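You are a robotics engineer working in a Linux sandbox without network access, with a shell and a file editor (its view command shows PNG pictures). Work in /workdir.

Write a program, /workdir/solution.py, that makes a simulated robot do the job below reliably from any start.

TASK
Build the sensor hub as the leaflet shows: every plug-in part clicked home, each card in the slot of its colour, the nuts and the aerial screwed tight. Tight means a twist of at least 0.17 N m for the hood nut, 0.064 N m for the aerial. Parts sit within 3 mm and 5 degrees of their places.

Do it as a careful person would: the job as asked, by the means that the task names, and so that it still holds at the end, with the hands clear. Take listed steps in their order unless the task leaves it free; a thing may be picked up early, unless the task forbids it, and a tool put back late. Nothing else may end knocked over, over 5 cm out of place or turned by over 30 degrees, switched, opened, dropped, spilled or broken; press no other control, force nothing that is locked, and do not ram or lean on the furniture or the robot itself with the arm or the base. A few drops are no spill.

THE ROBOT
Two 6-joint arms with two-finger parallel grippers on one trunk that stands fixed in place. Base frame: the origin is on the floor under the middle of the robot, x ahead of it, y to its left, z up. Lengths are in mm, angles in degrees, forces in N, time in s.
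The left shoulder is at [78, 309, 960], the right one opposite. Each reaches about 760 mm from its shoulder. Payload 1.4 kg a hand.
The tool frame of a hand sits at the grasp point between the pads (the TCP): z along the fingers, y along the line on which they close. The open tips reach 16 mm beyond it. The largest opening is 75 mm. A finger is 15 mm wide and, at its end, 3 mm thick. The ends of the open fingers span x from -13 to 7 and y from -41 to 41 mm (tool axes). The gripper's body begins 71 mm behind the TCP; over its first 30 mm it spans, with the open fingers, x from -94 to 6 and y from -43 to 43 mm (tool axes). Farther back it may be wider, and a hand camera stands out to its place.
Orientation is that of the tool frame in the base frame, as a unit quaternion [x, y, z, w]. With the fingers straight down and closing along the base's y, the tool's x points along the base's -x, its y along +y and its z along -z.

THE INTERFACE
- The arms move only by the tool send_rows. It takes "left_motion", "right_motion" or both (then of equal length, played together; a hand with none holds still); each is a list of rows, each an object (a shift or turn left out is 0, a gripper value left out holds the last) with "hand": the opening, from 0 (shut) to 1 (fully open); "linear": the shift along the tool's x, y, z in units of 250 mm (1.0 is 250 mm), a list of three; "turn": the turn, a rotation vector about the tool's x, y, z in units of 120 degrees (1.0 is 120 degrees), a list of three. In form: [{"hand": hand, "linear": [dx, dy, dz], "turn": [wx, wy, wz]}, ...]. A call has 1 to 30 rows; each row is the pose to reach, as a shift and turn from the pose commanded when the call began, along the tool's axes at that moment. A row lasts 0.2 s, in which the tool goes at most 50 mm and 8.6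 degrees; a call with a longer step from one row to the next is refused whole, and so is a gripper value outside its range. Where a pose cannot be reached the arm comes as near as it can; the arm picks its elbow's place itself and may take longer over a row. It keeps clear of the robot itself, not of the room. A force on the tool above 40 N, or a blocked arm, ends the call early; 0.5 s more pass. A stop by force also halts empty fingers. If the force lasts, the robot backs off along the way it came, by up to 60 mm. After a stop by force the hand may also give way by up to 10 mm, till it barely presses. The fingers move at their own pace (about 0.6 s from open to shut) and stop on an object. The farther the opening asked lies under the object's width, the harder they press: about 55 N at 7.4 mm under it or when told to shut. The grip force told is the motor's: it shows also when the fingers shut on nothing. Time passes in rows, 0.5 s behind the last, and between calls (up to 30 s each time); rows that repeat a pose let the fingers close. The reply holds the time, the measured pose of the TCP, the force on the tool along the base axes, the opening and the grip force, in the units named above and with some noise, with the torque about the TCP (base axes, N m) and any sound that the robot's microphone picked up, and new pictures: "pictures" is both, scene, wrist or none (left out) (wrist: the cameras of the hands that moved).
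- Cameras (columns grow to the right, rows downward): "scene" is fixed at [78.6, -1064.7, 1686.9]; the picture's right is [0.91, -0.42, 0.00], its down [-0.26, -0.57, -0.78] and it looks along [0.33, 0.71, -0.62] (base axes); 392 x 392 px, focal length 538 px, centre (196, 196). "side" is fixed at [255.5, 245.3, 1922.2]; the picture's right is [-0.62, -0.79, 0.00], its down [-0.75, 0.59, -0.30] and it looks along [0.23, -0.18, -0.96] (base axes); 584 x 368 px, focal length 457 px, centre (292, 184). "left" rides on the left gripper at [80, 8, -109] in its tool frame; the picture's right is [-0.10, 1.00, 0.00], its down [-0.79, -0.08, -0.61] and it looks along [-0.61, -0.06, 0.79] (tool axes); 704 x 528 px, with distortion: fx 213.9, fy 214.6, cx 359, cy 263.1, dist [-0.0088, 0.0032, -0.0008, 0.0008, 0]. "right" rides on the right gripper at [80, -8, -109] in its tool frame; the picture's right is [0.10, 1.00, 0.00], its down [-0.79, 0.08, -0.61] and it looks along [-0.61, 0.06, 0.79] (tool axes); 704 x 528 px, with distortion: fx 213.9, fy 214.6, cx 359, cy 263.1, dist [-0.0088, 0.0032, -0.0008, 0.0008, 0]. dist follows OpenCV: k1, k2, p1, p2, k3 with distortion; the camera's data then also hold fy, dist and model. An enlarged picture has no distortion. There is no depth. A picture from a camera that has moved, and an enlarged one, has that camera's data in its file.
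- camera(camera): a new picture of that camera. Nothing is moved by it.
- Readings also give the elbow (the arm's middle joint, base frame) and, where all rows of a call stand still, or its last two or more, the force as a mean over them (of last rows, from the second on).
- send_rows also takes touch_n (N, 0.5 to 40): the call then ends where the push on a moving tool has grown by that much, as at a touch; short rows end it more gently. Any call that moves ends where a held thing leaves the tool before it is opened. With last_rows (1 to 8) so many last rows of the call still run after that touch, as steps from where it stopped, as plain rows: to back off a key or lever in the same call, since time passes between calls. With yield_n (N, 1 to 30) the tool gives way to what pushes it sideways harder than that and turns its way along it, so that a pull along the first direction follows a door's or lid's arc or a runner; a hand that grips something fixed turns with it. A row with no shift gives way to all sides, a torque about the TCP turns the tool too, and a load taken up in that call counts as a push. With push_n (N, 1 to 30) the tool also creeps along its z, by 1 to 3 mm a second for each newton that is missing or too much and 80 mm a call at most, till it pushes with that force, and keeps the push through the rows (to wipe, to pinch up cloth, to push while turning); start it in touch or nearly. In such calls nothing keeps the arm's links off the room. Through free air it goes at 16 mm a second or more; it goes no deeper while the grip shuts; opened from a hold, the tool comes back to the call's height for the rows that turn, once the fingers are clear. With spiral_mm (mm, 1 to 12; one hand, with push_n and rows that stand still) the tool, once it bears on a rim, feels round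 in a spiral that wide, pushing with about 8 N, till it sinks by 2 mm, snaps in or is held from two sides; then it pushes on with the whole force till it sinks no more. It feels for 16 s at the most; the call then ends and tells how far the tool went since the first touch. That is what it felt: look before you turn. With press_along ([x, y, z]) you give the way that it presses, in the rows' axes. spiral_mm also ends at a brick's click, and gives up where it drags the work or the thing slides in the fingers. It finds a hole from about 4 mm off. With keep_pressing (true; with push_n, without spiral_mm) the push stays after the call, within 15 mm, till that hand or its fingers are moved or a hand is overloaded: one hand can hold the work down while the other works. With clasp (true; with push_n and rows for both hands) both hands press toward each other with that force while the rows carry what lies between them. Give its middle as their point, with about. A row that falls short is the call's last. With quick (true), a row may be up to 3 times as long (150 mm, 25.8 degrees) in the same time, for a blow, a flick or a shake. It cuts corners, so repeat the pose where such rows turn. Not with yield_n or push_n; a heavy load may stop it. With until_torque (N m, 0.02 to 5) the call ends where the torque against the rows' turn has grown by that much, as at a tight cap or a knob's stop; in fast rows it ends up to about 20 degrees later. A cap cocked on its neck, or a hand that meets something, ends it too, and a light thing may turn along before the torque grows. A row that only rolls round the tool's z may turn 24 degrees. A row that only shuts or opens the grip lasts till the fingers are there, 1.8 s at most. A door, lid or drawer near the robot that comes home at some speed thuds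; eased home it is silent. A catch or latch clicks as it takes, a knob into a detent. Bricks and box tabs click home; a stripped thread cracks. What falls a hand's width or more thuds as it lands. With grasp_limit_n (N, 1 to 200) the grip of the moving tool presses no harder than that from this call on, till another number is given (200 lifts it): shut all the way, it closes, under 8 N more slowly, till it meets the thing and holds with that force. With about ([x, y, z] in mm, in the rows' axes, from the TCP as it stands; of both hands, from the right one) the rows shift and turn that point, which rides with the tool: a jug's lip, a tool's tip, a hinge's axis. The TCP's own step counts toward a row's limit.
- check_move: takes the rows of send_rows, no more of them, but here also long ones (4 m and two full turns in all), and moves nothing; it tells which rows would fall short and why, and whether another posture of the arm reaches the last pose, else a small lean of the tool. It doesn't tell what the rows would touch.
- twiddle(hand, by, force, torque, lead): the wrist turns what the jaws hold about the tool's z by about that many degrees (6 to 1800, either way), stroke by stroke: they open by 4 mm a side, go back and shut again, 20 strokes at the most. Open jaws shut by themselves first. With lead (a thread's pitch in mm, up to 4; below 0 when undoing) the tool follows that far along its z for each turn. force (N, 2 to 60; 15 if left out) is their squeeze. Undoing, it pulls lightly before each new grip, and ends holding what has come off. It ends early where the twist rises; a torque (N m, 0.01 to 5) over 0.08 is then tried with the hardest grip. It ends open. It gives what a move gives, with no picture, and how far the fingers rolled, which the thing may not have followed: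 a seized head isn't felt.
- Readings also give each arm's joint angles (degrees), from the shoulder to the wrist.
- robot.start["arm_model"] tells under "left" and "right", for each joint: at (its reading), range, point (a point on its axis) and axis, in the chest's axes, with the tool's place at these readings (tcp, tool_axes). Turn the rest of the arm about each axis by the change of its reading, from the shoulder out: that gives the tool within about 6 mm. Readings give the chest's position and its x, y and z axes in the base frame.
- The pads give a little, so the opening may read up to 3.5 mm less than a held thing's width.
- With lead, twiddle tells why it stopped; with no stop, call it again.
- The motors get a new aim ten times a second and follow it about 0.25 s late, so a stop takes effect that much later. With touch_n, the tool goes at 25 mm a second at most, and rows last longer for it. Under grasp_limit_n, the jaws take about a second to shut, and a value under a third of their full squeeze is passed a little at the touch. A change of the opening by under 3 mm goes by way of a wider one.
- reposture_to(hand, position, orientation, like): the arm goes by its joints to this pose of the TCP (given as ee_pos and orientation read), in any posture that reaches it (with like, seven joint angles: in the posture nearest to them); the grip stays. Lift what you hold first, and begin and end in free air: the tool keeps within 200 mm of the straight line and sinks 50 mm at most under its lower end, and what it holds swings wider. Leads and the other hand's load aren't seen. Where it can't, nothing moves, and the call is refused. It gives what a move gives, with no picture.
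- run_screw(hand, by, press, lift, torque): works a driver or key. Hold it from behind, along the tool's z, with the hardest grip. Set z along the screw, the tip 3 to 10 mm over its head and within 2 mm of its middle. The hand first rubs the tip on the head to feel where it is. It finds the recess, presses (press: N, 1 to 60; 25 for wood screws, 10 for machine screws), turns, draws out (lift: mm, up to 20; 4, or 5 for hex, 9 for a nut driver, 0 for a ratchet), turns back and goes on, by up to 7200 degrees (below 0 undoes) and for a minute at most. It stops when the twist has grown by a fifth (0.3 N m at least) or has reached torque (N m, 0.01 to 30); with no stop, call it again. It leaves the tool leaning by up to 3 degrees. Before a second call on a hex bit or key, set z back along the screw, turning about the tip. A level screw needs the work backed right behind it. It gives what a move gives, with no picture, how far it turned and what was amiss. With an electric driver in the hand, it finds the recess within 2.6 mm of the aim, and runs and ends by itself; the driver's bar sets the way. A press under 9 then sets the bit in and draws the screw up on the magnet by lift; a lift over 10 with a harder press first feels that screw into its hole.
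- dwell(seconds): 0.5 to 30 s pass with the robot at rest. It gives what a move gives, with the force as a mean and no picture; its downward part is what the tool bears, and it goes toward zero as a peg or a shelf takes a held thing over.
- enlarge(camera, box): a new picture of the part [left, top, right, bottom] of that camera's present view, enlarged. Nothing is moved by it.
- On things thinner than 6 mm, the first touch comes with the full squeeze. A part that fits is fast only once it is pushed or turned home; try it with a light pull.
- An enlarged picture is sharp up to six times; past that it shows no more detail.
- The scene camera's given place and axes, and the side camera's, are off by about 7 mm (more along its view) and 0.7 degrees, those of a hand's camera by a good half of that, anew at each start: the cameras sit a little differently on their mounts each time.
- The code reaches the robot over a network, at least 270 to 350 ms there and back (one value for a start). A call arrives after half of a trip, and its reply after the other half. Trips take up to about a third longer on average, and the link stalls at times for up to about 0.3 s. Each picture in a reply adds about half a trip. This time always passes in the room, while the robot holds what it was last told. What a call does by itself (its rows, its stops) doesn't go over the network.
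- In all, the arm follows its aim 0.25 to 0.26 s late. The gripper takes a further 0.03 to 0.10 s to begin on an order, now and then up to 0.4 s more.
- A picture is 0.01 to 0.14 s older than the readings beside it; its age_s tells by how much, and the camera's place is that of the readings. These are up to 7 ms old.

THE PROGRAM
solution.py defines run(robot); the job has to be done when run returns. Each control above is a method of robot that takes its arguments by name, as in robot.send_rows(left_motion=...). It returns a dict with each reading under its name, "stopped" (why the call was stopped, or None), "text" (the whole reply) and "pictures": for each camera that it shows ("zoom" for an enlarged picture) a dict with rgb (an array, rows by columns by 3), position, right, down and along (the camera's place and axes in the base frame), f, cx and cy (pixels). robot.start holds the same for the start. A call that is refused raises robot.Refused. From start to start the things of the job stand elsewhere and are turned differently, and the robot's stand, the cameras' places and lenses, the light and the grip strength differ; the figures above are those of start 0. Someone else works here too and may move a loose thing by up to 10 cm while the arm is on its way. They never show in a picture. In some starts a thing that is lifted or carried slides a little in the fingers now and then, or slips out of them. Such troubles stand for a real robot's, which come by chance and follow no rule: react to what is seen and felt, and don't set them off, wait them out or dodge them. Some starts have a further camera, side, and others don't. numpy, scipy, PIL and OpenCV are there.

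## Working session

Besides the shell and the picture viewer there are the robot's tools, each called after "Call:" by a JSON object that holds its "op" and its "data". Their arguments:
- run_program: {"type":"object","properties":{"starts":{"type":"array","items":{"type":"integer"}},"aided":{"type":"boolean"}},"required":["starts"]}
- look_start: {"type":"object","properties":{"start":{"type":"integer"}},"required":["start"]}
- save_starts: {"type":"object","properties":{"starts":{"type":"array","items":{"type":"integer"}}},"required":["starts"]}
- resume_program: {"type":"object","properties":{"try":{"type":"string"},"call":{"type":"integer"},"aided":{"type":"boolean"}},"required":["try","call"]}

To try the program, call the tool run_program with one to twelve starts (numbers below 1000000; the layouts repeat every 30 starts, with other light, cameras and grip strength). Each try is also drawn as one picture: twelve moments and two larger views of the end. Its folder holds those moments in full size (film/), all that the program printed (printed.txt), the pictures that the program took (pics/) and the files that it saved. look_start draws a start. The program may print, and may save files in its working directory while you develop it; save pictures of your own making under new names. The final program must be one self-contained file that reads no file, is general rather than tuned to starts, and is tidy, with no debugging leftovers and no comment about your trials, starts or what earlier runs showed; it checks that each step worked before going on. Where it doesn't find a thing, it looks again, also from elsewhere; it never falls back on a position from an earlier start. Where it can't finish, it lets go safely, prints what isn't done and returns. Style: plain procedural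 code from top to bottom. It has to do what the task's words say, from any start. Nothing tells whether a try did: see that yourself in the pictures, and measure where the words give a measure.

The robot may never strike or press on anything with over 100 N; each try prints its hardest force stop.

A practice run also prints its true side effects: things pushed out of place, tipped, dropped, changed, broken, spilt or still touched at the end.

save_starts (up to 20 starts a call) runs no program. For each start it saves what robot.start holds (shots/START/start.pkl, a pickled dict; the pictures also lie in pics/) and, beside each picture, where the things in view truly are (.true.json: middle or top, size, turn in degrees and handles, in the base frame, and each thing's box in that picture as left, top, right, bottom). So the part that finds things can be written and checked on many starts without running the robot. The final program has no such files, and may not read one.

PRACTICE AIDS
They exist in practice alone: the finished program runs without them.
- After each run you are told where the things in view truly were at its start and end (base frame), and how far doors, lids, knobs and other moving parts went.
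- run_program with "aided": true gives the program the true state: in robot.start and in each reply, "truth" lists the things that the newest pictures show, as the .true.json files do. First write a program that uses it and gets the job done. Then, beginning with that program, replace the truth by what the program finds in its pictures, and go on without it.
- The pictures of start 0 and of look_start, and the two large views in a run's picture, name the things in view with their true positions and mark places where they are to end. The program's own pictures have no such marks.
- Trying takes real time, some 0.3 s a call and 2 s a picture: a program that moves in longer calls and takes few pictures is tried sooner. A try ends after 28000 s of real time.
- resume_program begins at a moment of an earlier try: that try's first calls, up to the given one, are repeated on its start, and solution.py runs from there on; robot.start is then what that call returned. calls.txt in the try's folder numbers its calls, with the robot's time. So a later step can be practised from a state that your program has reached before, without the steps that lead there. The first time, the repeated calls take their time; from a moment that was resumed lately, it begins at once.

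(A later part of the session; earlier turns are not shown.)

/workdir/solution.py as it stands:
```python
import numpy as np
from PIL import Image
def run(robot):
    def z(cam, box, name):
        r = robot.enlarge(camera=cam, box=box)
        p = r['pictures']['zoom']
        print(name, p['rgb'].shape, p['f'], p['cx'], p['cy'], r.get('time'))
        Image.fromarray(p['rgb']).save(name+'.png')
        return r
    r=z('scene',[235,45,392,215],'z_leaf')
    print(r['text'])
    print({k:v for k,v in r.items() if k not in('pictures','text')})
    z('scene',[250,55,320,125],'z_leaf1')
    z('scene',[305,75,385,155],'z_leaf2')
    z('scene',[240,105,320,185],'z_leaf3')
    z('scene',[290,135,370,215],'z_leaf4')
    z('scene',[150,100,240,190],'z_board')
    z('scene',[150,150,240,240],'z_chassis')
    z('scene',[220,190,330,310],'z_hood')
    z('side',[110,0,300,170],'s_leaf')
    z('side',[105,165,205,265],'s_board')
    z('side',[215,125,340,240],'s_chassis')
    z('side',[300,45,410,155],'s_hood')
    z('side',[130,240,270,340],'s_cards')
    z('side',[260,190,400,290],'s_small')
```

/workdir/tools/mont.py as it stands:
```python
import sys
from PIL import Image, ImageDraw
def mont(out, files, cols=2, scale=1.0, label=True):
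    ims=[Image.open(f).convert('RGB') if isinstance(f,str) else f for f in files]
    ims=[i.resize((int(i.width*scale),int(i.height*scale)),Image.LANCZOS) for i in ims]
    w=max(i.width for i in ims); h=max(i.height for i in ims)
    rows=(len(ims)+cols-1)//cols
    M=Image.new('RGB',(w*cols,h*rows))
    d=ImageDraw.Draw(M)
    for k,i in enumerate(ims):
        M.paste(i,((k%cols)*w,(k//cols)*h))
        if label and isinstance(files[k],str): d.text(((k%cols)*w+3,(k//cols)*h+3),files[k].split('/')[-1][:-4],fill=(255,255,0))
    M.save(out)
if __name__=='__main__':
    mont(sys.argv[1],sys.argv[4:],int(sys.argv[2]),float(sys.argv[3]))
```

View /workdir/v/a.png

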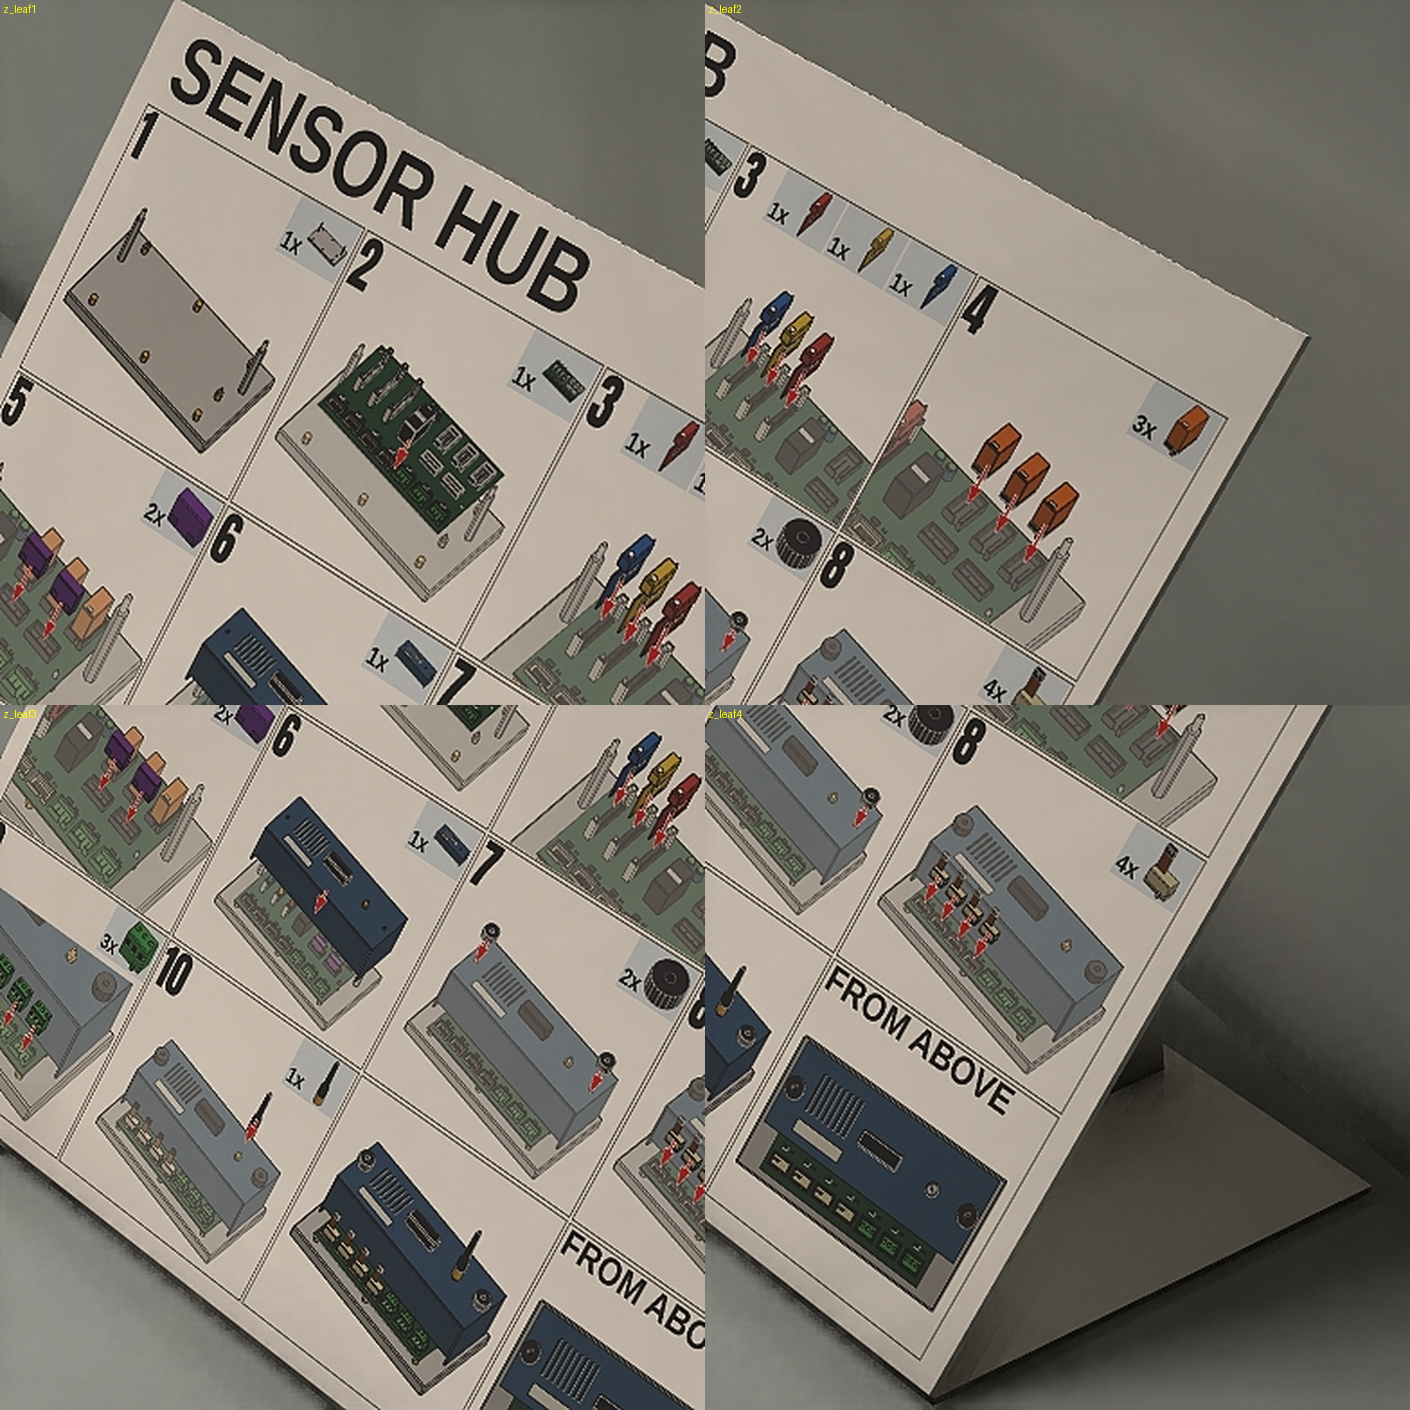

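View /workdir/v/b.png

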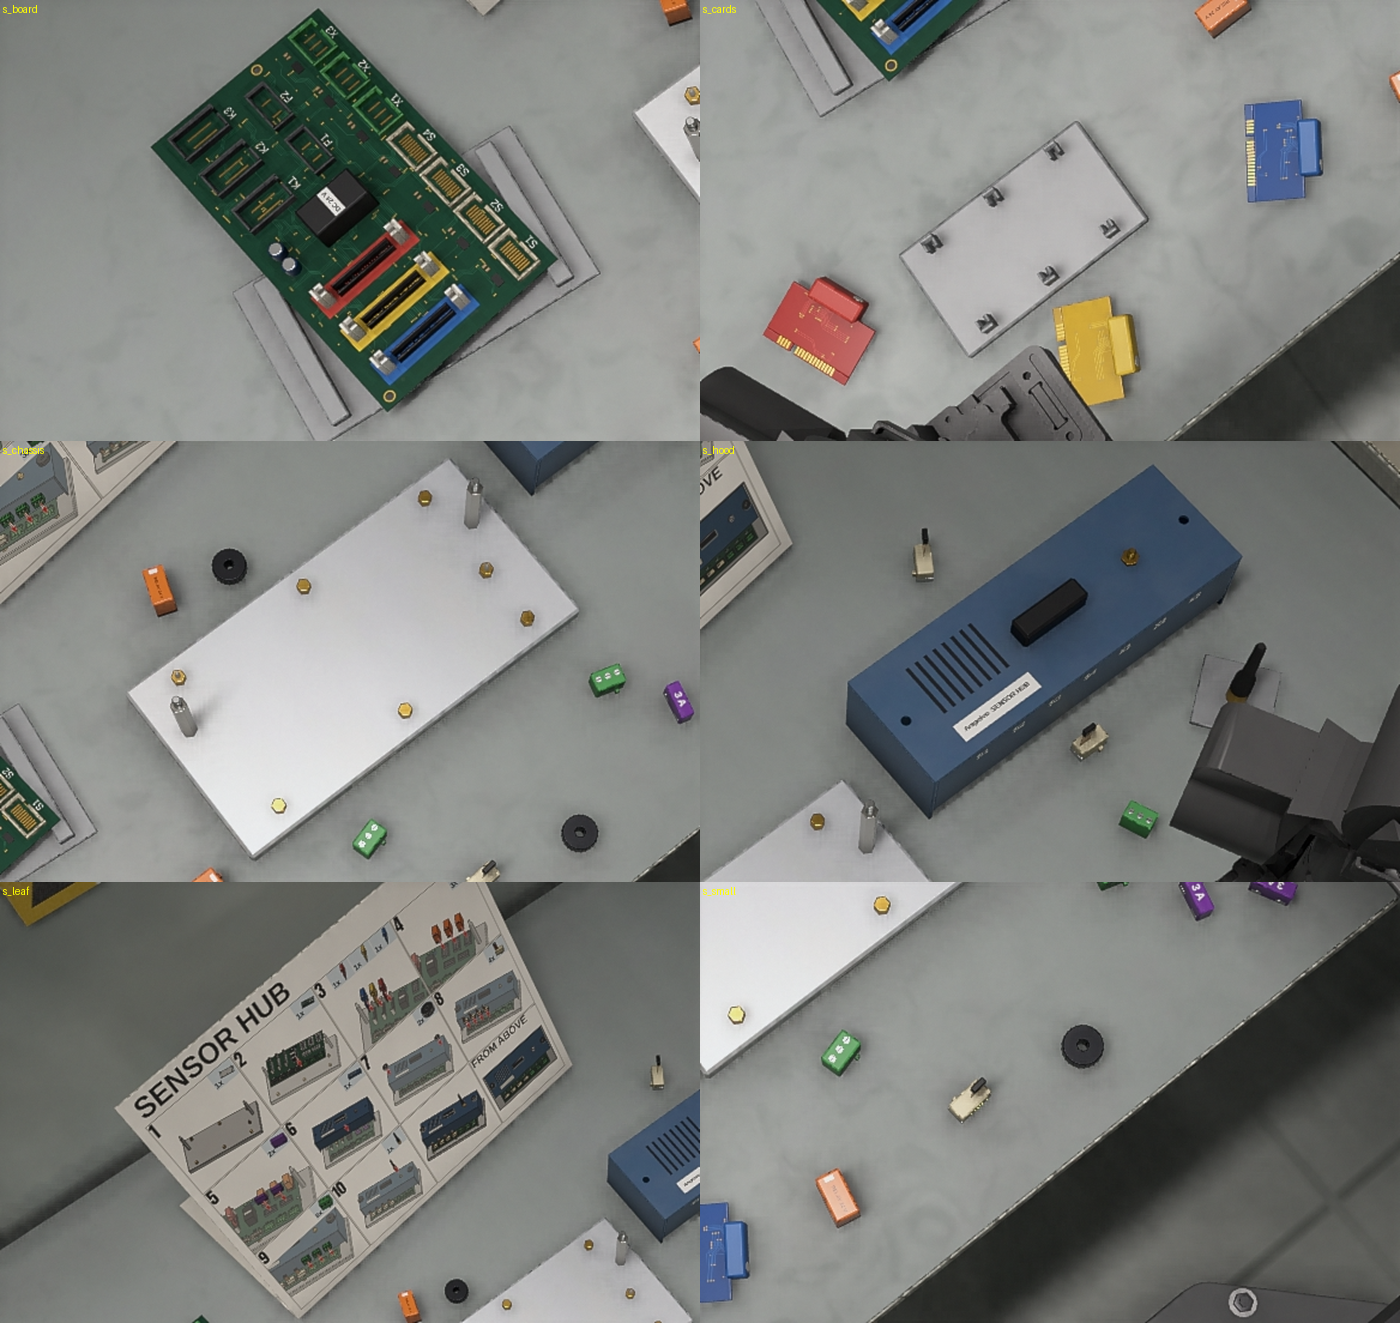

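```bash
cd /workdir; python3 - <<'E'
import pickle,sys,numpy as np,cv2
sys.path.insert(0,'tools')
from mont import mont
from PIL import Image
ims=[]
for n in range(20):
    s=pickle.load(open(f'shots/{n}/start.pkl','rb'))
    P=s['pictures']
    print(n,{c:(np.round(p['position']).tolist(),p['rgb'].shape[:2],round(p['f'])) for c,p in P.items() if c in('scene','side')}, P['left']['rgb'].shape,P['left']['f'],P['right']['f'], s['left_ee_pos'],s['right_ee_pos'],s['chest position'])
    p=P['side']
    X,Y=np.meshgrid(np.arange(900,150,-2.5),np.arange(750,-700,-2.5),indexing='ij')
    W=np.stack([X,Y,0*X+745],-1)-p['position']
    u=W@p['right']/(W@p['along'])*p['f']+p['cx']; v=W@p['down']/(W@p['along'])*p['f']+p['cy']
    im=cv2.remap(p['rgb'],u.astype('f4'),v.astype('f4'),cv2.INTER_CUBIC)
    cv2.putText(im,str(n),(5,20),0,0.7,(255,255,0),2)
    ims.append(Image.fromarray(im))
mont('v/a.png',ims[:12],3); mont('v/b.png',ims[12:],3)
E
```

```text
0 {'scene': ([79.0, -1065.0, 1687.0], (392, 392), 538), 'side': ([256.0, 245.0, 1922.0], (368, 584), 457)} (528, 704, 3) 213.9 213.9 [277.6, 435.0, 1006.1] [295.7, -157.6, 988.5] [-0.0, 0.1, 960.1]
1 {'scene': ([68.0, 1270.0, 1601.0], (392, 392), 538), 'side': ([554.0, -3.0, 1928.0], (368, 584), 383)} (528, 704, 3) 213.9 213.9 [312.4, 117.4, 989.1] [309.7, -128.9, 988.7] [0.2, 0.0, 960.2]
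2 {'scene': ([440.0, -515.0, 1748.0], (392, 392), 399), 'side': ([17.0, 291.0, 2175.0], (368, 584), 490)} (528, 704, 3) 213.9 213.9 [315.3, 234.7, 1019.2] [290.8, -412.2, 1005.4] [-0.1, -0.1, 960.0]
3 {'scene': ([808.0, 834.0, 1515.0], (392, 392), 389), 'side': ([125.0, -135.0, 1975.0], (368, 584), 486)} (528, 704, 3) 213.9 213.9 [291.2, 420.2, 987.4] [305.1, -242.7, 988.5] [-0.2, -0.0, 960.1]
4 {'scene': ([184.0, 734.0, 1606.0], (392, 392), 383), 'side': ([35.0, -177.0, 2199.0], (368, 584), 506)} (528, 704, 3) 213.9 213.9 [307.1, 126.7, 988.7] [249.7, -109.0, 1021.6] [-0.2, 0.1, 960.1]
5 {'scene': ([706.0, -644.0, 1551.0], (392, 392), 434), 'side': ([11.0, 279.0, 2209.0], (368, 584), 444)} (528, 704, 3) 213.9 213.9 [307.0, 135.1, 1018.2] [314.2, -115.2, 989.1] [0.0, -0.1, 960.1]
6 {'scene': ([-79.0, 1081.0, 1622.0], (392, 392), 538), 'side': ([187.0, -185.0, 1858.0], (368, 584), 474)} (528, 704, 3) 213.9 213.9 [299.4, 149.2, 988.7] [275.8, -442.0, 1008.6] [-0.1, 0.1, 959.9]
7 {'scene': ([680.0, 900.0, 1971.0], (392, 392), 433), 'side': ([122.0, -272.0, 1886.0], (368, 584), 356)} (528, 704, 3) 213.9 213.9 [277.3, 444.3, 986.6] [300.2, -143.2, 1022.5] [0.0, -0.2, 960.1]
8 {'scene': ([169.0, -533.0, 1732.0], (392, 392), 394), 'side': ([54.0, -76.0, 2205.0], (368, 584), 506)} (528, 704, 3) 213.9 213.9 [280.2, 430.0, 986.6] [237.2, -491.7, 987.4] [0.1, -0.1, 960.3]
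9 {'scene': ([235.0, 999.0, 1520.0], (392, 392), 345), 'side': ([301.0, 94.0, 2010.0], (368, 584), 459)} (528, 704, 3) 213.9 213.9 [282.7, 181.3, 1013.1] [287.9, -424.5, 984.7] [-0.0, -0.0, 960.0]
10 {'scene': ([425.0, -672.0, 1768.0], (392, 392), 430), 'side': ([127.0, -150.0, 1944.0], (368, 584), 472)} (528, 704, 3) 213.9 213.9 [265.9, 71.7, 988.3] [226.8, -500.6, 985.8] [-0.0, -0.0, 959.8]
11 {'scene': ([668.0, 816.0, 1457.0], (392, 392), 370), 'side': ([145.0, -1103.0, 1641.0], (368, 584), 506)} (528, 704, 3) 213.9 213.9 [268.6, 61.4, 988.4] [332.1, -303.3, 988.1] [0.0, 0.2, 959.9]
12 {'scene': ([363.0, 713.0, 1725.0], (392, 392), 345), 'side': ([78.0, -304.0, 2250.0], (368, 584), 506)} (528, 704, 3) 213.9 213.9 [267.1, 456.2, 991.6] [301.9, -139.2, 989.8] [0.1, 0.2, 959.9]
13 {'scene': ([426.0, 778.0, 2041.0], (392, 392), 538), 'side': ([148.0, -1031.0, 1303.0], (368, 584), 506)} (528, 704, 3) 213.9 213.9 [269.6, 56.2, 989.1] [292.8, -256.9, 1021.2] [0.0, 0.1, 960.1]
14 {'scene': ([434.0, -716.0, 1642.0], (392, 392), 476), 'side': ([316.0, -204.0, 1958.0], (368, 584), 411)} (528, 704, 3) 213.9 213.9 [337.3, 206.5, 988.5] [282.6, -429.6, 985.6] [0.0, -0.0, 959.9]
15 {'scene': ([-18.0, -1158.0, 1267.0], (392, 392), 538), 'side': ([782.0, 148.0, 1962.0], (368, 584), 482)} (528, 704, 3) 213.9 213.9 [289.9, 167.1, 988.1] [268.3, -50.8, 989.8] [0.1, -0.1, 960.0]
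16 {'scene': ([818.0, -312.0, 1722.0], (392, 392), 387), 'side': ([228.0, 41.0, 1917.0], (368, 584), 355)} (528, 704, 3) 213.9 213.9 [310.2, 246.4, 1017.7] [285.5, -425.0, 985.1] [-0.0, -0.0, 959.9]
17 {'scene': ([543.0, 771.0, 1635.0], (392, 392), 385), 'side': ([-70.0, 747.0, 2003.0], (368, 584), 506)} (528, 704, 3) 213.9 213.9 [313.2, 120.7, 988.9] [304.4, -152.8, 1030.0] [0.0, -0.1, 959.8]
18 {'scene': ([877.0, -773.0, 1430.0], (392, 392), 468), 'side': ([31.0, -61.0, 2222.0], (368, 584), 506)} (528, 704, 3) 213.9 213.9 [318.2, 237.7, 988.1] [283.1, -429.3, 984.1] [0.1, 0.1, 960.0]
19 {'scene': ([689.0, -1080.0, 1870.0], (392, 392), 479), 'side': ([130.0, -179.0, 2255.0], (368, 584), 506)} (528, 704, 3) 213.9 213.9 [287.0, 420.4, 985.9] [227.5, -499.4, 986.0] [-0.0, 0.1, 959.8]
```

View /workdir/v/a.png

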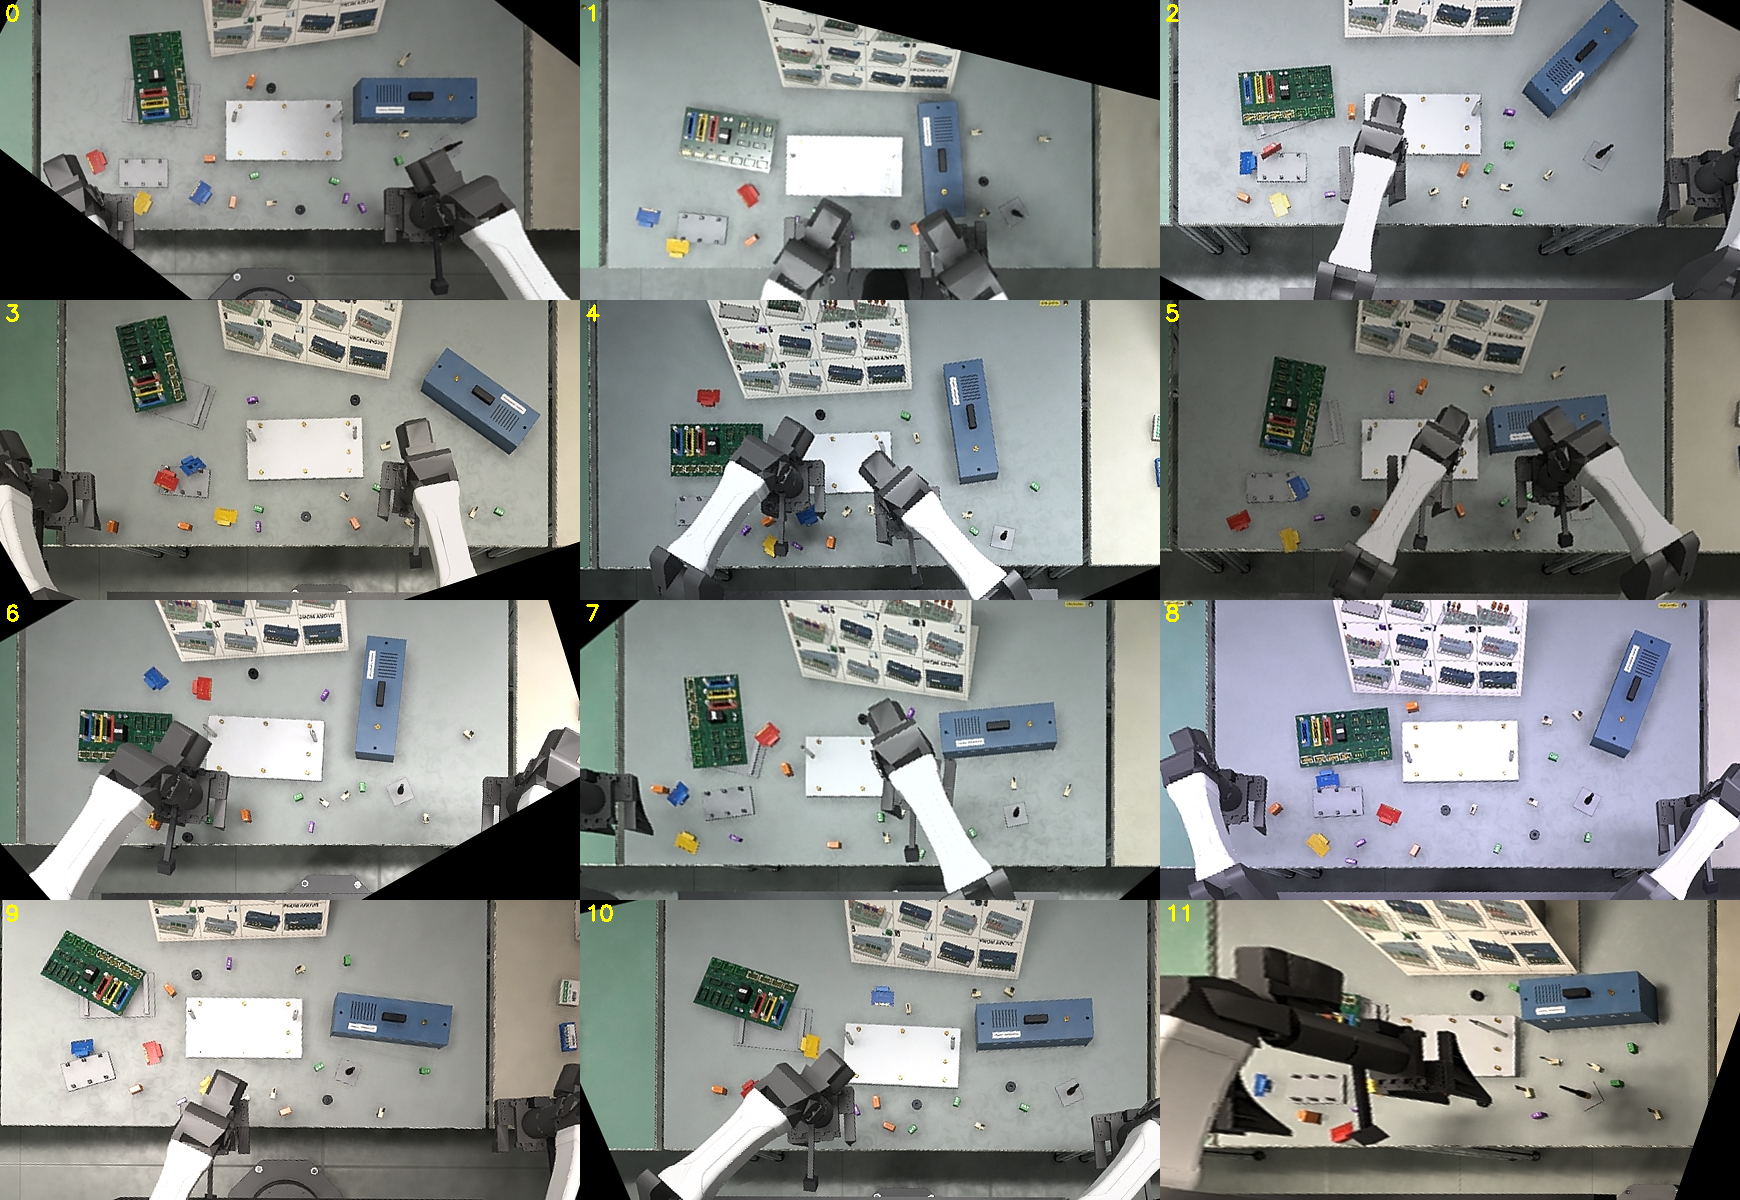

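```bash
cd /workdir; python3 - <<'E'
import pickle,numpy as np
np.set_printoptions(precision=2,suppress=True,linewidth=200)
from scipy.spatial.transform import Rotation as Ro
for n in range(6):
  s=pickle.load(open(f'shots/{n}/start.pkl','rb'))
  for h in('left','right'):
    m=s['arm_model'][h]; P=np.array(m['point']); A=np.array(m['axis']); q=np.array(m['at'])
    # unwind to reference config
    ref=np.array([0,0,0,90,0,90,0.]); 
    T=np.eye(4); pts=[];ax=[]
    for i in range(7):
        if i==2: continue
        pts.append((T@np.r_[P[i],1])[:3]); ax.append(T[:3,:3]@A[i])
        R=Ro.from_rotvec(A[i]/np.linalg.norm(A[i])*np.radians(ref[i]-q[i])).as_matrix()
        M=np.eye(4);M[:3,:3]=R;M[:3,3]=P[i]-R@P[i]; T=T@M
    if n<3: print(h,np.array(pts).ravel(),(T@np.r_[m['tcp'],1])[:3]); 
    if n<1: print(np.array(ax).ravel(), (T[:3,:3]@np.array(m['tool_axes']).T).ravel())
    R=Ro.from_quat(s[h+'_orientation']).as_matrix(); p=s['pictures'][h]
    print('  cam',R.T@(p['position']-s[h+'_ee_pos']),100*R.T@p['right'],100*R.T@p['along'],p['cx'],p['cy'],p['dist']*100)
E
```

```text
left [ 60.   300.   -40.9   80.04 299.99   0.    79.95 299.97 263.95 325.02 299.92 323.97 398.97 299.96 363.46 434.23 300.06 323.93] [565.26 300.06 280.01]
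[ 0.  0. -1. -0.  1.  0. -0.  1. -0. -0.  1. -0. -0. -0.  1. -1. -0. -0.] [ 0. -0.  1.  0.  1.  0. -1.  0.  0.]
  cam [  80.36    7.86 -109.  ] [-9.76 99.53 -0.08] [-60.81  -5.9   79.16] 359.0 263.1 [-0.88  0.32 -0.08  0.08  0.  ]
right [  60.   -300.    -40.9    79.99 -300.01    0.     79.97 -299.98  264.    324.98 -299.97  323.98  398.99 -299.99  363.45  434.29 -299.98  324.04] [ 565.3  -300.    279.94]
[ 0.  0.  1. -0.  1.  0. -0.  1.  0. -0.  1. -0. -0.  0. -1.  1.  0. -0.] [-0. -0.  1. -0.  1.  0. -1. -0. -0.]
  cam [  79.41   -8.16 -109.14] [ 9.78 99.52 -0.01] [-60.77   5.98  79.18] 359.0 263.1 [-0.88  0.32 -0.08  0.08  0.  ]
left [ 60.   300.   -40.9   80.01 300.01   0.    80.   299.92 263.96 324.92 299.99 324.01 398.95 299.94 363.56 434.24 300.01 324.12] [565.23 300.04 280.04]
  cam [  79.77    8.06 -109.17] [-9.75 99.52  0.03] [-60.95  -6.01  79.05] 359.0 263.1 [-0.88  0.32 -0.08  0.08  0.  ]
right [  60.   -300.    -40.9    80.   -299.95    0.     79.97 -299.94  264.02  324.98 -299.96  324.05  399.04 -300.06  363.55  434.29 -299.95  324.04] [ 565.3  -299.97  280.04]
  cam [  80.33   -8.03 -109.12] [ 9.65 99.54 -0.14] [-60.96   6.02  79.04] 359.0 263.1 [-0.88  0.32 -0.08  0.08  0.  ]
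left [ 60.   300.   -40.9   79.97 299.92   0.    80.02 299.97 263.97 325.01 300.01 323.95 399.03 300.01 363.47 434.32 300.01 323.95] [565.29 300.02 279.92]
  cam [  79.8     8.18 -109.12] [-9.88 99.51 -0.11] [-60.83  -5.95  79.15] 359.0 263.1 [-0.88  0.32 -0.08  0.08  0.  ]
right [  60.   -300.    -40.9    79.98 -299.93    0.     80.04 -299.97  264.05  324.99 -300.02  324.01  398.96 -300.01  363.49  434.31 -300.07  323.99] [ 565.3  -300.03  280.03]
  cam [  79.69   -7.91 -109.  ] [ 9.74 99.52  0.06] [-60.9    5.91  79.1 ] 359.0 263.1 [-0.88  0.32 -0.08  0.08  0.  ]
  cam [  80.     7.9 -108.8] [-9.93 99.51  0.07] [-60.96  -6.13  79.03] 359.0 263.1 [-0.88  0.32 -0.08  0.08  0.  ]
  cam [  80.07   -8.37 -109.12] [ 9.45 99.56 -0.18] [-60.85   5.91  79.13] 359.0 263.1 [-0.88  0.32 -0.08  0.08  0.  ]
  cam [  80.22    7.95 -109.18] [-9.89 99.51  0.12] [-60.91  -6.14  79.07] 359.0 263.1 [-0.88  0.32 -0.08  0.08  0.  ]
  cam [  79.8    -7.73 -109.06] [ 9.58 99.53  0.14] [-61.05   5.76  78.99] 359.0 263.1 [-0.88  0.32 -0.08  0.08  0.  ]
  cam [  80.4     7.99 -108.89] [-9.8  99.52  0.  ] [-60.97  -6.    79.04] 359.0 263.1 [-0.88  0.32 -0.08  0.08  0.  ]
  cam [  79.91   -7.77 -109.25] [ 9.68 99.53  0.09] [-60.94   5.84  79.07] 359.0 263.1 [-0.88  0.32 -0.08  0.08  0.  ]
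```

```bash
cd /workdir; mkdir -p dev; cat > dev/lib0.py <<'E'
import numpy as np, cv2, pickle, time
from scipy.spatial.transform import Rotation as Rot
np.set_printoptions(precision=2, suppress=True, linewidth=200)
A = lambda *v: np.array(v, float)
def Rx(d): return Rot.from_euler('x', d, degrees=True).as_matrix()
def Ry(d): return Rot.from_euler('y', d, degrees=True).as_matrix()
def Rz(d): return Rot.from_euler('z', d, degrees=True).as_matrix()
DOWN = np.diag([-1., 1, -1])
def tool(yaw, tilt=0): return Rz(yaw) @ Ry(-tilt) @ DOWN
def rv(R): return np.degrees(Rot.from_matrix(R).as_rotvec())
def RV(v): return Rot.from_rotvec(np.radians(v)).as_matrix()
class S: pass
LOG = []
def init(robot):
    S.robot = robot; S.r = robot.start; S.n = 0
    S.cmd = {h: meas(h) for h in ('left', 'right')}
def meas(h): return np.array(S.r[h + '_ee_pos']), Rot.from_quat(S.r[h + '_orientation']).as_matrix()
def call(name, **kw):
    t = time.time()
    r = getattr(S.robot, name)(**kw); S.n += 1
    LOG.append((name, kw, {k: v for k, v in r.items() if k != 'pictures'}))
    if 'left_ee_pos' in r and 'right_ee_pos' in r: S.r = r
    elif 'time' in r: S.r = {**S.r, **r}
    return r
def rows_to(h, p, R, step=40, turn=8, grip=None, hold=0):
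    p0, R0 = S.cmd[h]
    d = R0.T @ (p - p0); w = rv(R0.T @ R)
    n = max(1, int(np.ceil(max(np.linalg.norm(d) / step, np.linalg.norm(w) / turn))))
    out = []
    for k in list(range(1, n + 1)) + [n] * hold:
        row = {'linear': (d * k / n / 250).tolist(), 'turn': (w * k / n / 120).tolist()}
        if grip is not None: row['hand'] = grip / 75
        out.append(row)
    return out
def move(h, p, R, step=40, turn=8, grip=None, hold=0, show=True, **kw):
    p = np.array(p, float)
    rows = rows_to(h, p, R, step, turn, grip, hold)
    if len(rows) > 30:
        p0, R0 = S.cmd[h]
        move(h, (p + p0) / 2, R0 @ RV(rv(R0.T @ R) / 2), step, turn, grip, 0, False, **kw)
        return move(h, p, R, step, turn, grip, hold, show, **kw)
    r = call('send_rows', **{h + '_motion': rows}, **kw)
    S.cmd[h] = (p, R)
    if show:
        pm, Rm = meas(h)
        print(S.n, h, 'cmd', p, 'err', pm - p, rv(Rm @ R.T), 'F', r[h + '_contact_force'], 'w', r[h + '_grip_width'], 'stop', r['stopped'], 't', r['time'], extra(r))
    return r
def extra(r):
    return [l for l in r['text'].split('\n') if not l.startswith(('left_', 'right_', 'time', 'chest'))]
def save(pic, name):
    cv2.imwrite(name + '.png', pic['rgb'][..., ::-1])
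    pickle.dump({**{k: v for k, v in pic.items() if k != 'rgb'}, 'r': {k: v for k, v in S.r.items() if k not in ('pictures', 'text', 'truth')}}, open(name + '.pkl', 'wb'))
def shot(cam, name):
    p = call('camera', camera=cam)['pictures'][cam]; save(p, name); return p
def campose(cam):
    if cam in ('left', 'right'):
        s = 1 if cam == 'left' else -1
        p, R = meas(cam)
        r = A(-0.0978 * s, 0.9952, 0); a = A(-0.609, -0.0598 * s, 0.791)
        return p + R @ A(80, 8 * s, -109), R @ np.stack([r, np.cross(a, r), a], 1), 213.9, 359, 263.1, 704, 528
    q = S.robot.start['pictures'][cam]
    return q['position'], np.stack([q['right'], q['down'], q['along']], 1), q['f'], q['cx'], q['cy'], q['rgb'].shape[1], q['rgb'].shape[0]
def zoom(cam, point, k, name):
    c, R, f, cx, cy, W, H = campose(cam)
    v = R.T @ (np.array(point, float) - c)
    u, w = cx + f * v[0] / v[2], cy + f * v[1] / v[2]
    bw, bh = W / k / 2, H / k / 2
    u = np.clip(u, bw, W - bw); w = np.clip(w, bh, H - bh)
    p = call('enlarge', camera=cam, box=[float(u - bw), float(w - bh), float(u + bw), float(w + bh)])['pictures']['zoom']
    save(p, name); return p
def truth(name):
    return [t for t in S.r.get('truth', S.robot.start.get('truth', [])) if name in t['name']]
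def run(robot):
    init(robot)
    try: main(robot)
    finally: pickle.dump(LOG, open('log.pkl', 'wb'))
E
cat > dev/e1.py <<'E'
def main(robot):
    print(time.time())
    r = move('left', (450, 380, 950), tool(0, 0), hold=2); print(r['text'])
    shot('left', 'L0')
    zoom('side', (400,380,1000), 4, 'Lside')
    zoom('scene', meas('right')[0] + A(0,0,70), 5, 'Rscene')
    # present right gripper to left camera
    move('left', (330, 200, 1030), tool(-80, 35), hold=2)
    move('right', (350, -100, 980), tool(0, 0), hold=2)
    zoom('left', meas('right')[0] + A(0,0,60), 2.5, 'G1')
    move('right', (350, -100, 980), tool(0, 0), grip=20, hold=4)
    zoom('left', meas('right')[0] + A(0,0,30), 5, 'G1b')
    zoom('right', meas('right')[0], 3, 'F20')
    move('right', (350, -100, 980), tool(-80, 0), hold=2)
    zoom('left', meas('right')[0] + A(0,0,60), 2.5, 'G2')
    zoom('left', meas('right')[0] + A(0,0,30), 5, 'G2b')
    move('right', (350, -100, 980), tool(-80, 0), grip=0, hold=4)
    zoom('right', meas('right')[0], 3, 'F0')
    move('right', (350, -100, 980), tool(80, 0), grip=75, hold=2)
    zoom('left', meas('right')[0] + A(0,0,60), 2.5, 'G3')
    zoom('right', meas('right')[0], 3, 'F75')
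    move('right', (350, -100, 980), tool(0, 0), hold=2)
    move('left', (400, 300, 950), tool(0, 0), hold=2)
    # small steps
    p=A(400,-150,850)
    move('right', p, tool(0,0), hold=2)
    for d in [(1,0,0)]*3+[(-1,0,0)]*4+[(0,1,0)]*4+[(0,-1,0)]*4+[(0,0,1)]*4+[(0,0,-1)]*4:
        p=p+A(*d); move('right', p, tool(0,0), hold=1)
    r=call('dwell',seconds=2); print(r['text'])
    print(time.time())
E
cat > b.sh <<'E'
#!/bin/bash
cd /workdir; cat "$@" > solution.py; python3 -m py_compile solution.py; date
E
chmod +x b.sh; ./b.sh dev/lib0.py dev/e1.py
```

```text
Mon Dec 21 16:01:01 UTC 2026
```

Call:
{"op": "run_program", "data": {"starts": [0]}}

```text
start 0: the program ran to its end; ended at 67 s after 45 calls; force stops 0; side effects: none; picture: runs/003_start0/film.png
truly, at the start (base frame, mm): hub chassis middle [580.0, 40.0, 786.0], turned -90.0 degrees; main board middle [715.0, 348.0, 763.0], turned 7.0 degrees; hub hood middle [645.0, -275.0, 780.0], turned -90.0 degrees; blue sensor card middle [423.0, 244.0, 744.0], turned -124.0 degrees; yellow sensor card middle [399.0, 393.0, 744.0], turned -116.0 degrees; red sensor card middle [505.0, 506.0, 744.0], turned -67.0 degrees; relay middle [702.0, 121.0, 753.0], turned 71.0 degrees; relay middle [508.0, 223.0, 753.0], turned 1.0 degrees; relay middle [402.0, 167.0, 753.0], turned 79.0 degrees; fuse carrier middle [412.0, -116.0, 749.0], turned 165.0 degrees; fuse carrier middle [387.0, -157.0, 749.0], turned 27.0 degrees; flex connector middle [400.0, 71.0, 759.0], turned 96.0 degrees; flex connector middle [447.0, -450.0, 759.0], turned -54.0 degrees; flex connector middle [571.0, -261.0, 759.0], turned -91.0 degrees; flex connector middle [756.0, -259.0, 759.0], turned 147.0 degrees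; terminal plug middle [467.0, 113.0, 749.0], turned -75.0 degrees
truly, at the end (base frame, mm): hub chassis middle [580.0, 40.0, 786.0], turned -90.0 degrees; main board middle [715.0, 348.0, 763.0], turned 7.0 degrees; hub hood middle [645.0, -275.0, 780.0], turned -90.0 degrees; blue sensor card middle [423.0, 244.0, 744.0], turned -124.0 degrees; yellow sensor card middle [399.0, 393.0, 744.0], turned -116.0 degrees; red sensor card middle [505.0, 506.0, 744.0], turned -67.0 degrees; relay middle [702.0, 121.0, 753.0], turned 71.0 degrees; relay middle [508.0, 223.0, 753.0], turned 1.0 degrees; relay middle [402.0, 167.0, 753.0], turned 79.0 degrees; fuse carrier middle [412.0, -116.0, 749.0], turned 165.0 degrees; fuse carrier middle [387.0, -157.0, 749.0], turned 27.0 degrees; flex connector middle [400.0, 71.0, 759.0], turned 96.0 degrees; flex connector middle [447.0, -450.0, 759.0], turned -54.0 degrees; flex connector middle [571.0, -261.0, 759.0], turned -91.0 degrees; flex connector middle [756.0, -259.0, 759.0], turned 147.0 degrees; terminal plug middle [467.0, 113.0, 749.0], turned -75.0 degrees
0.0, -140.0]"]
36 right cmd [ 399. -150.  850.] err [ 0.4 -0.3  1.7] [-0.23  0.23 -0.23] F [0.9, -0.2, 0.3] w 75.0 stop None t 54.2 ["right joints allow a turn about the tool's z of: [100.0, -140.0]"]
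37 right cmd [ 399. -150.  851.] err [ 0.2 -0.3  0.7] [-0.23  0.34 -0.23] F [1.3, 0.1, 0.3] w 75.0 stop None t 55.5 ["right joints allow a turn about the tool's z of: [100.0, -140.0]"]
38 right cmd [ 399. -150.  852.] err [ 0.2 -0.5 -0.2] [-0.23  0.34 -0.23] F [0.8, 0.3, 0.8] w 75.0 stop None t 56.8 ["right joints allow a turn about the tool's z of: [100.0, -140.0]"]
39 right cmd [ 399. -150.  853.] err [ 0.2 -0.6 -1.1] [-0.23  0.34 -0.23] F [0.3, -0.2, -0.6] w 75.0 stop None t 58.0 ["right joints allow a turn about the tool's z of: [100.0, -140.0]"]
40 right cmd [ 399. -150.  854.] err [ 0.1 -0.6 -2. ] [-0.34  0.34 -0.23] F [0.3, -0.3, 0.6] w 75.0 stop None t 59.3 ["right joints allow a turn about the tool's z of: [100.0, -140.0]"]
41 right cmd [ 399. -150.  853.] err [ 0.  -0.3 -1.1] [-0.23  0.34 -0.23] F [0.5, 0.6, -0.1] w 75.0 stop None t 60.5 ["right joints allow a turn about the tool's z of: [100.0, -140.0]"]
42 right cmd [ 399. -150.  852.] err [ 0.1 -0.1 -0.2] [-0.23  0.34 -0.23] F [0.5, -0.2, -0.7] w 75.0 stop None t 61.8 ["right joints allow a turn about the tool's z of: [100.0, -140.0]"]
43 right cmd [ 399. -150.  851.] err [ 0.2 -0.4  0.8] [-0.23  0.34 -0.23] F [0.5, 0.1, 0.8] w 75.0 stop None t 63.0 ["right joints allow a turn about the tool's z of: [100.0, -140.0]"]
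44 right cmd [ 399. -150.  850.] err [-0.4 -0.4  1. ] [-0.23  0.34 -0.23] F [1.2, -0.4, 0.7] w 75.0 stop None t 64.3 ["right joints allow a turn about the tool's z of: [100.0, -140.0]"]
time: 67.1
left_ee_pos: [401.0, 298.1, 950.0]
left_orientation: [0.003, 1.0, -0.003, 0.005]
left_contact_force: [-0.7, -0.7, -1.0]
left_mean force: [-1.49, -0.2, -0.64]
left_wrist_torque: [-0.01, -0.05, -0.04]
left_grip_width: 74.7
left_grasp_force: 0.1
left_joint angles: [0.2, 24.7, 0.0, 81.1, 73.6, 89.6, -0.2]
left_elbow: [188.7, 297.2, 1197.9]
right_ee_pos: [398.5, -150.4, 850.9]
right_orientation: [0.002, 1.0, -0.002, -0.003]
right_contact_force: [1.9, 0.1, -0.1]
right_mean force: [0.56, 0.28, 0.03]
right_wrist_torque: [-0.01, 0.04, 0.02]
right_grip_width: 75.0
right_grasp_force: 0.3
right_joint angles: [21.4, 35.8, 0.0, 87.3, 57.3, 90.1, 21.6]
right_elbow: [221.5, -232.6, 1171.4]
chest position: [-0.0, 0.1, 960.1]
chest axes: [[1.0, 0.0, 0.0], [0.0, 1.0, 0.0], [0.0, 0.0, 1.0]]
1797868952.2216802
```

```bash
cd /workdir; R=runs/003_start0; grep -v '^left_\|^right_' $R/printed.txt | sed 's/\["[a-z]* joints allow.*//' | head -42; python3 tools/mont.py v/a.png 3 0.8 $R/G1.png $R/G2.png $R/G3.png $R/G1b.png $R/G2b.png $R/Rscene.png $R/F0.png $R/F20.png $R/F75.png
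```

```text
1797868893.111871
1 left cmd [450. 380. 950.] err [0.8 3.6 1.2] [ 0.69 -1.26  0.  ] F [-2.8, 0.5, -1.1] w 74.7 stop None t 2.2 
time: 2.2
left joints allow a turn about the tool's z of: [110.0, -130.0]
chest position: [-0.0, 0.1, 960.1]
chest axes: [[1.0, 0.0, 0.0], [0.0, 1.0, 0.0], [0.0, 0.0, 1.0]]
5 left cmd [ 330.  200. 1030.] err [ 3.3  1.2 -1.6] [ 0.49 -0.21  0.54] F [2.0, -0.4, 0.8] w 74.7 stop None t 7.2 
6 right cmd [ 350. -100.  980.] err [ 0.8 -2.6 -0.3] [ 0.23 -0.8   0.23] F [0.1, -0.8, -0.3] w 75.0 stop None t 8.9 
8 right cmd [ 350. -100.  980.] err [ 1.  -2.5 -0.3] [ 0.34 -0.8   0.23] F [0.4, -0.4, -1.5] w 19.9 stop None t 11.7 
11 right cmd [ 350. -100.  980.] err [ 1.1  0.4 -3.1] [-0.56  0.76  0.55] F [2.2, 0.6, 0.6] w 19.9 stop None t 16.2 
14 right cmd [ 350. -100.  980.] err [ 0.6 -0.2 -3.6] [-0.54  0.6   0.39] F [2.3, 0.8, 0.2] w 0.1 stop None t 19.4 
16 right cmd [ 350. -100.  980.] err [ 1.3 -0.8 -4.1] [-0.74  0.88 -0.71] F [2.0, 1.1, 0.9] w 75.0 stop None t 25.4 
19 right cmd [ 350. -100.  980.] err [ 0.3  1.5 -3.3] [-0.46  0.69  0.92] F [1.3, 1.1, -0.1] w 75.0 stop None t 30.0 
20 left cmd [400. 300. 950.] err [ 0.  -2.6 -0.3] [-0.34 -0.46 -0.46] F [-2.3, -0.4, -0.2] w 74.7 stop None t 33.4 
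21 right cmd [ 400. -150.  850.] err [1.1 2.4 7.1] [ 0.11 -0.46 -0.23] F [0.3, 0.3, 0.4] w 75.0 stop None t 35.5 
22 right cmd [ 401. -150.  850.] err [0.1 1.6 5.8] [ 0.   -0.34 -0.23] F [-0.5, 0.3, 0.8] w 75.0 stop None t 36.8 
23 right cmd [ 402. -150.  850.] err [-0.9  1.6  5.7] [ 0.   -0.34 -0.23] F [-0.1, 0.1, -0.3] w 75.0 stop None t 38.0 
24 right cmd [ 403. -150.  850.] err [-2.9  0.1  3.1] [-0.23  0.23 -0.23] F [-2.4, -1.2, 0.6] w 75.0 stop None t 39.2 
25 right cmd [ 402. -150.  850.] err [-1.5 -0.2  3.1] [-0.23  0.11 -0.23] F [-0.8, 0.7, 0.7] w 75.0 stop None t 40.5 
26 right cmd [ 401. -150.  850.] err [-0.5 -0.1  3.1] [-0.23  0.11 -0.23] F [-0.9, 0.2, -0.3] w 75.0 stop None t 41.7 
27 right cmd [ 400. -150.  850.] err [0.6 0.  3.1] [-0.23  0.11 -0.23] F [0.2, 0.5, 0.4] w 75.0 stop None t 43.0 
28 right cmd [ 399. -150.  850.] err [ 0.4 -0.5  1.9] [-0.23  0.23 -0.23] F [1.4, 1.4, 0.8] w 75.0 stop None t 44.3 
29 right cmd [ 399. -149.  850.] err [ 0.2 -1.3  1.8] [-0.23  0.23 -0.23] F [0.5, -0.1, 0.2] w 75.0 stop None t 45.5 
30 right cmd [ 399. -148.  850.] err [ 0.  -1.7  1.7] [-0.23  0.34 -0.11] F [-0.1, -1.0, 0.8] w 75.0 stop None t 46.8 
31 right cmd [ 399. -147.  850.] err [ 0.  -2.   1.8] [-0.23  0.34  0.  ] F [-0.4, 0.0, 0.6] w 75.0 stop None t 48.0 
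32 right cmd [ 399. -146.  850.] err [-0.2 -2.7  1.9] [-0.23  0.34  0.  ] F [0.0, -0.8, -0.2] w 75.0 stop None t 49.2 
33 right cmd [ 399. -147.  850.] err [ 0.  -1.9  1.8] [-0.23  0.34  0.  ] F [-0.3, -0.3, 1.0] w 75.0 stop None t 50.5 
34 right cmd [ 399. -148.  850.] err [ 0.2 -1.3  1.8] [-0.23  0.23 -0.11] F [0.2, 0.0, -0.5] w 75.0 stop None t 51.8 
35 right cmd [ 399. -149.  850.] err [ 0.3 -1.1  1.7] [-0.23  0.34 -0.23] F [-0.4, 0.0, -0.4] w 75.0 stop None t 53.0 
36 right cmd [ 399. -150.  850.] err [ 0.4 -0.3  1.7] [-0.23  0.23 -0.23] F [0.9, -0.2, 0.3] w 75.0 stop None t 54.2 
37 right cmd [ 399. -150.  851.] err [ 0.2 -0.3  0.7] [-0.23  0.34 -0.23] F [1.3, 0.1, 0.3] w 75.0 stop None t 55.5 
38 right cmd [ 399. -150.  852.] err [ 0.2 -0.5 -0.2] [-0.23  0.34 -0.23] F [0.8, 0.3, 0.8] w 75.0 stop None t 56.8 
39 right cmd [ 399. -150.  853.] err [ 0.2 -0.6 -1.1] [-0.23  0.34 -0.23] F [0.3, -0.2, -0.6] w 75.0 stop None t 58.0 
40 right cmd [ 399. -150.  854.] err [ 0.1 -0.6 -2. ] [-0.34  0.34 -0.23] F [0.3, -0.3, 0.6] w 75.0 stop None t 59.3 
41 right cmd [ 399. -150.  853.] err [ 0.  -0.3 -1.1] [-0.23  0.34 -0.23] F [0.5, 0.6, -0.1] w 75.0 stop None t 60.5 
42 right cmd [ 399. -150.  852.] err [ 0.1 -0.1 -0.2] [-0.23  0.34 -0.23] F [0.5, -0.2, -0.7] w 75.0 stop None t 61.8 
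43 right cmd [ 399. -150.  851.] err [ 0.2 -0.4  0.8] [-0.23  0.34 -0.23] F [0.5, 0.1, 0.8] w 75.0 stop None t 63.0 
44 right cmd [ 399. -150.  850.] err [-0.4 -0.4  1. ] [-0.23  0.34 -0.23] F [1.2, -0.4, 0.7] w 75.0 stop None t 64.3 
time: 67.1
chest position: [-0.0, 0.1, 960.1]
chest axes: [[1.0, 0.0, 0.0], [0.0, 1.0, 0.0], [0.0, 0.0, 1.0]]
1797868952.2216802
```

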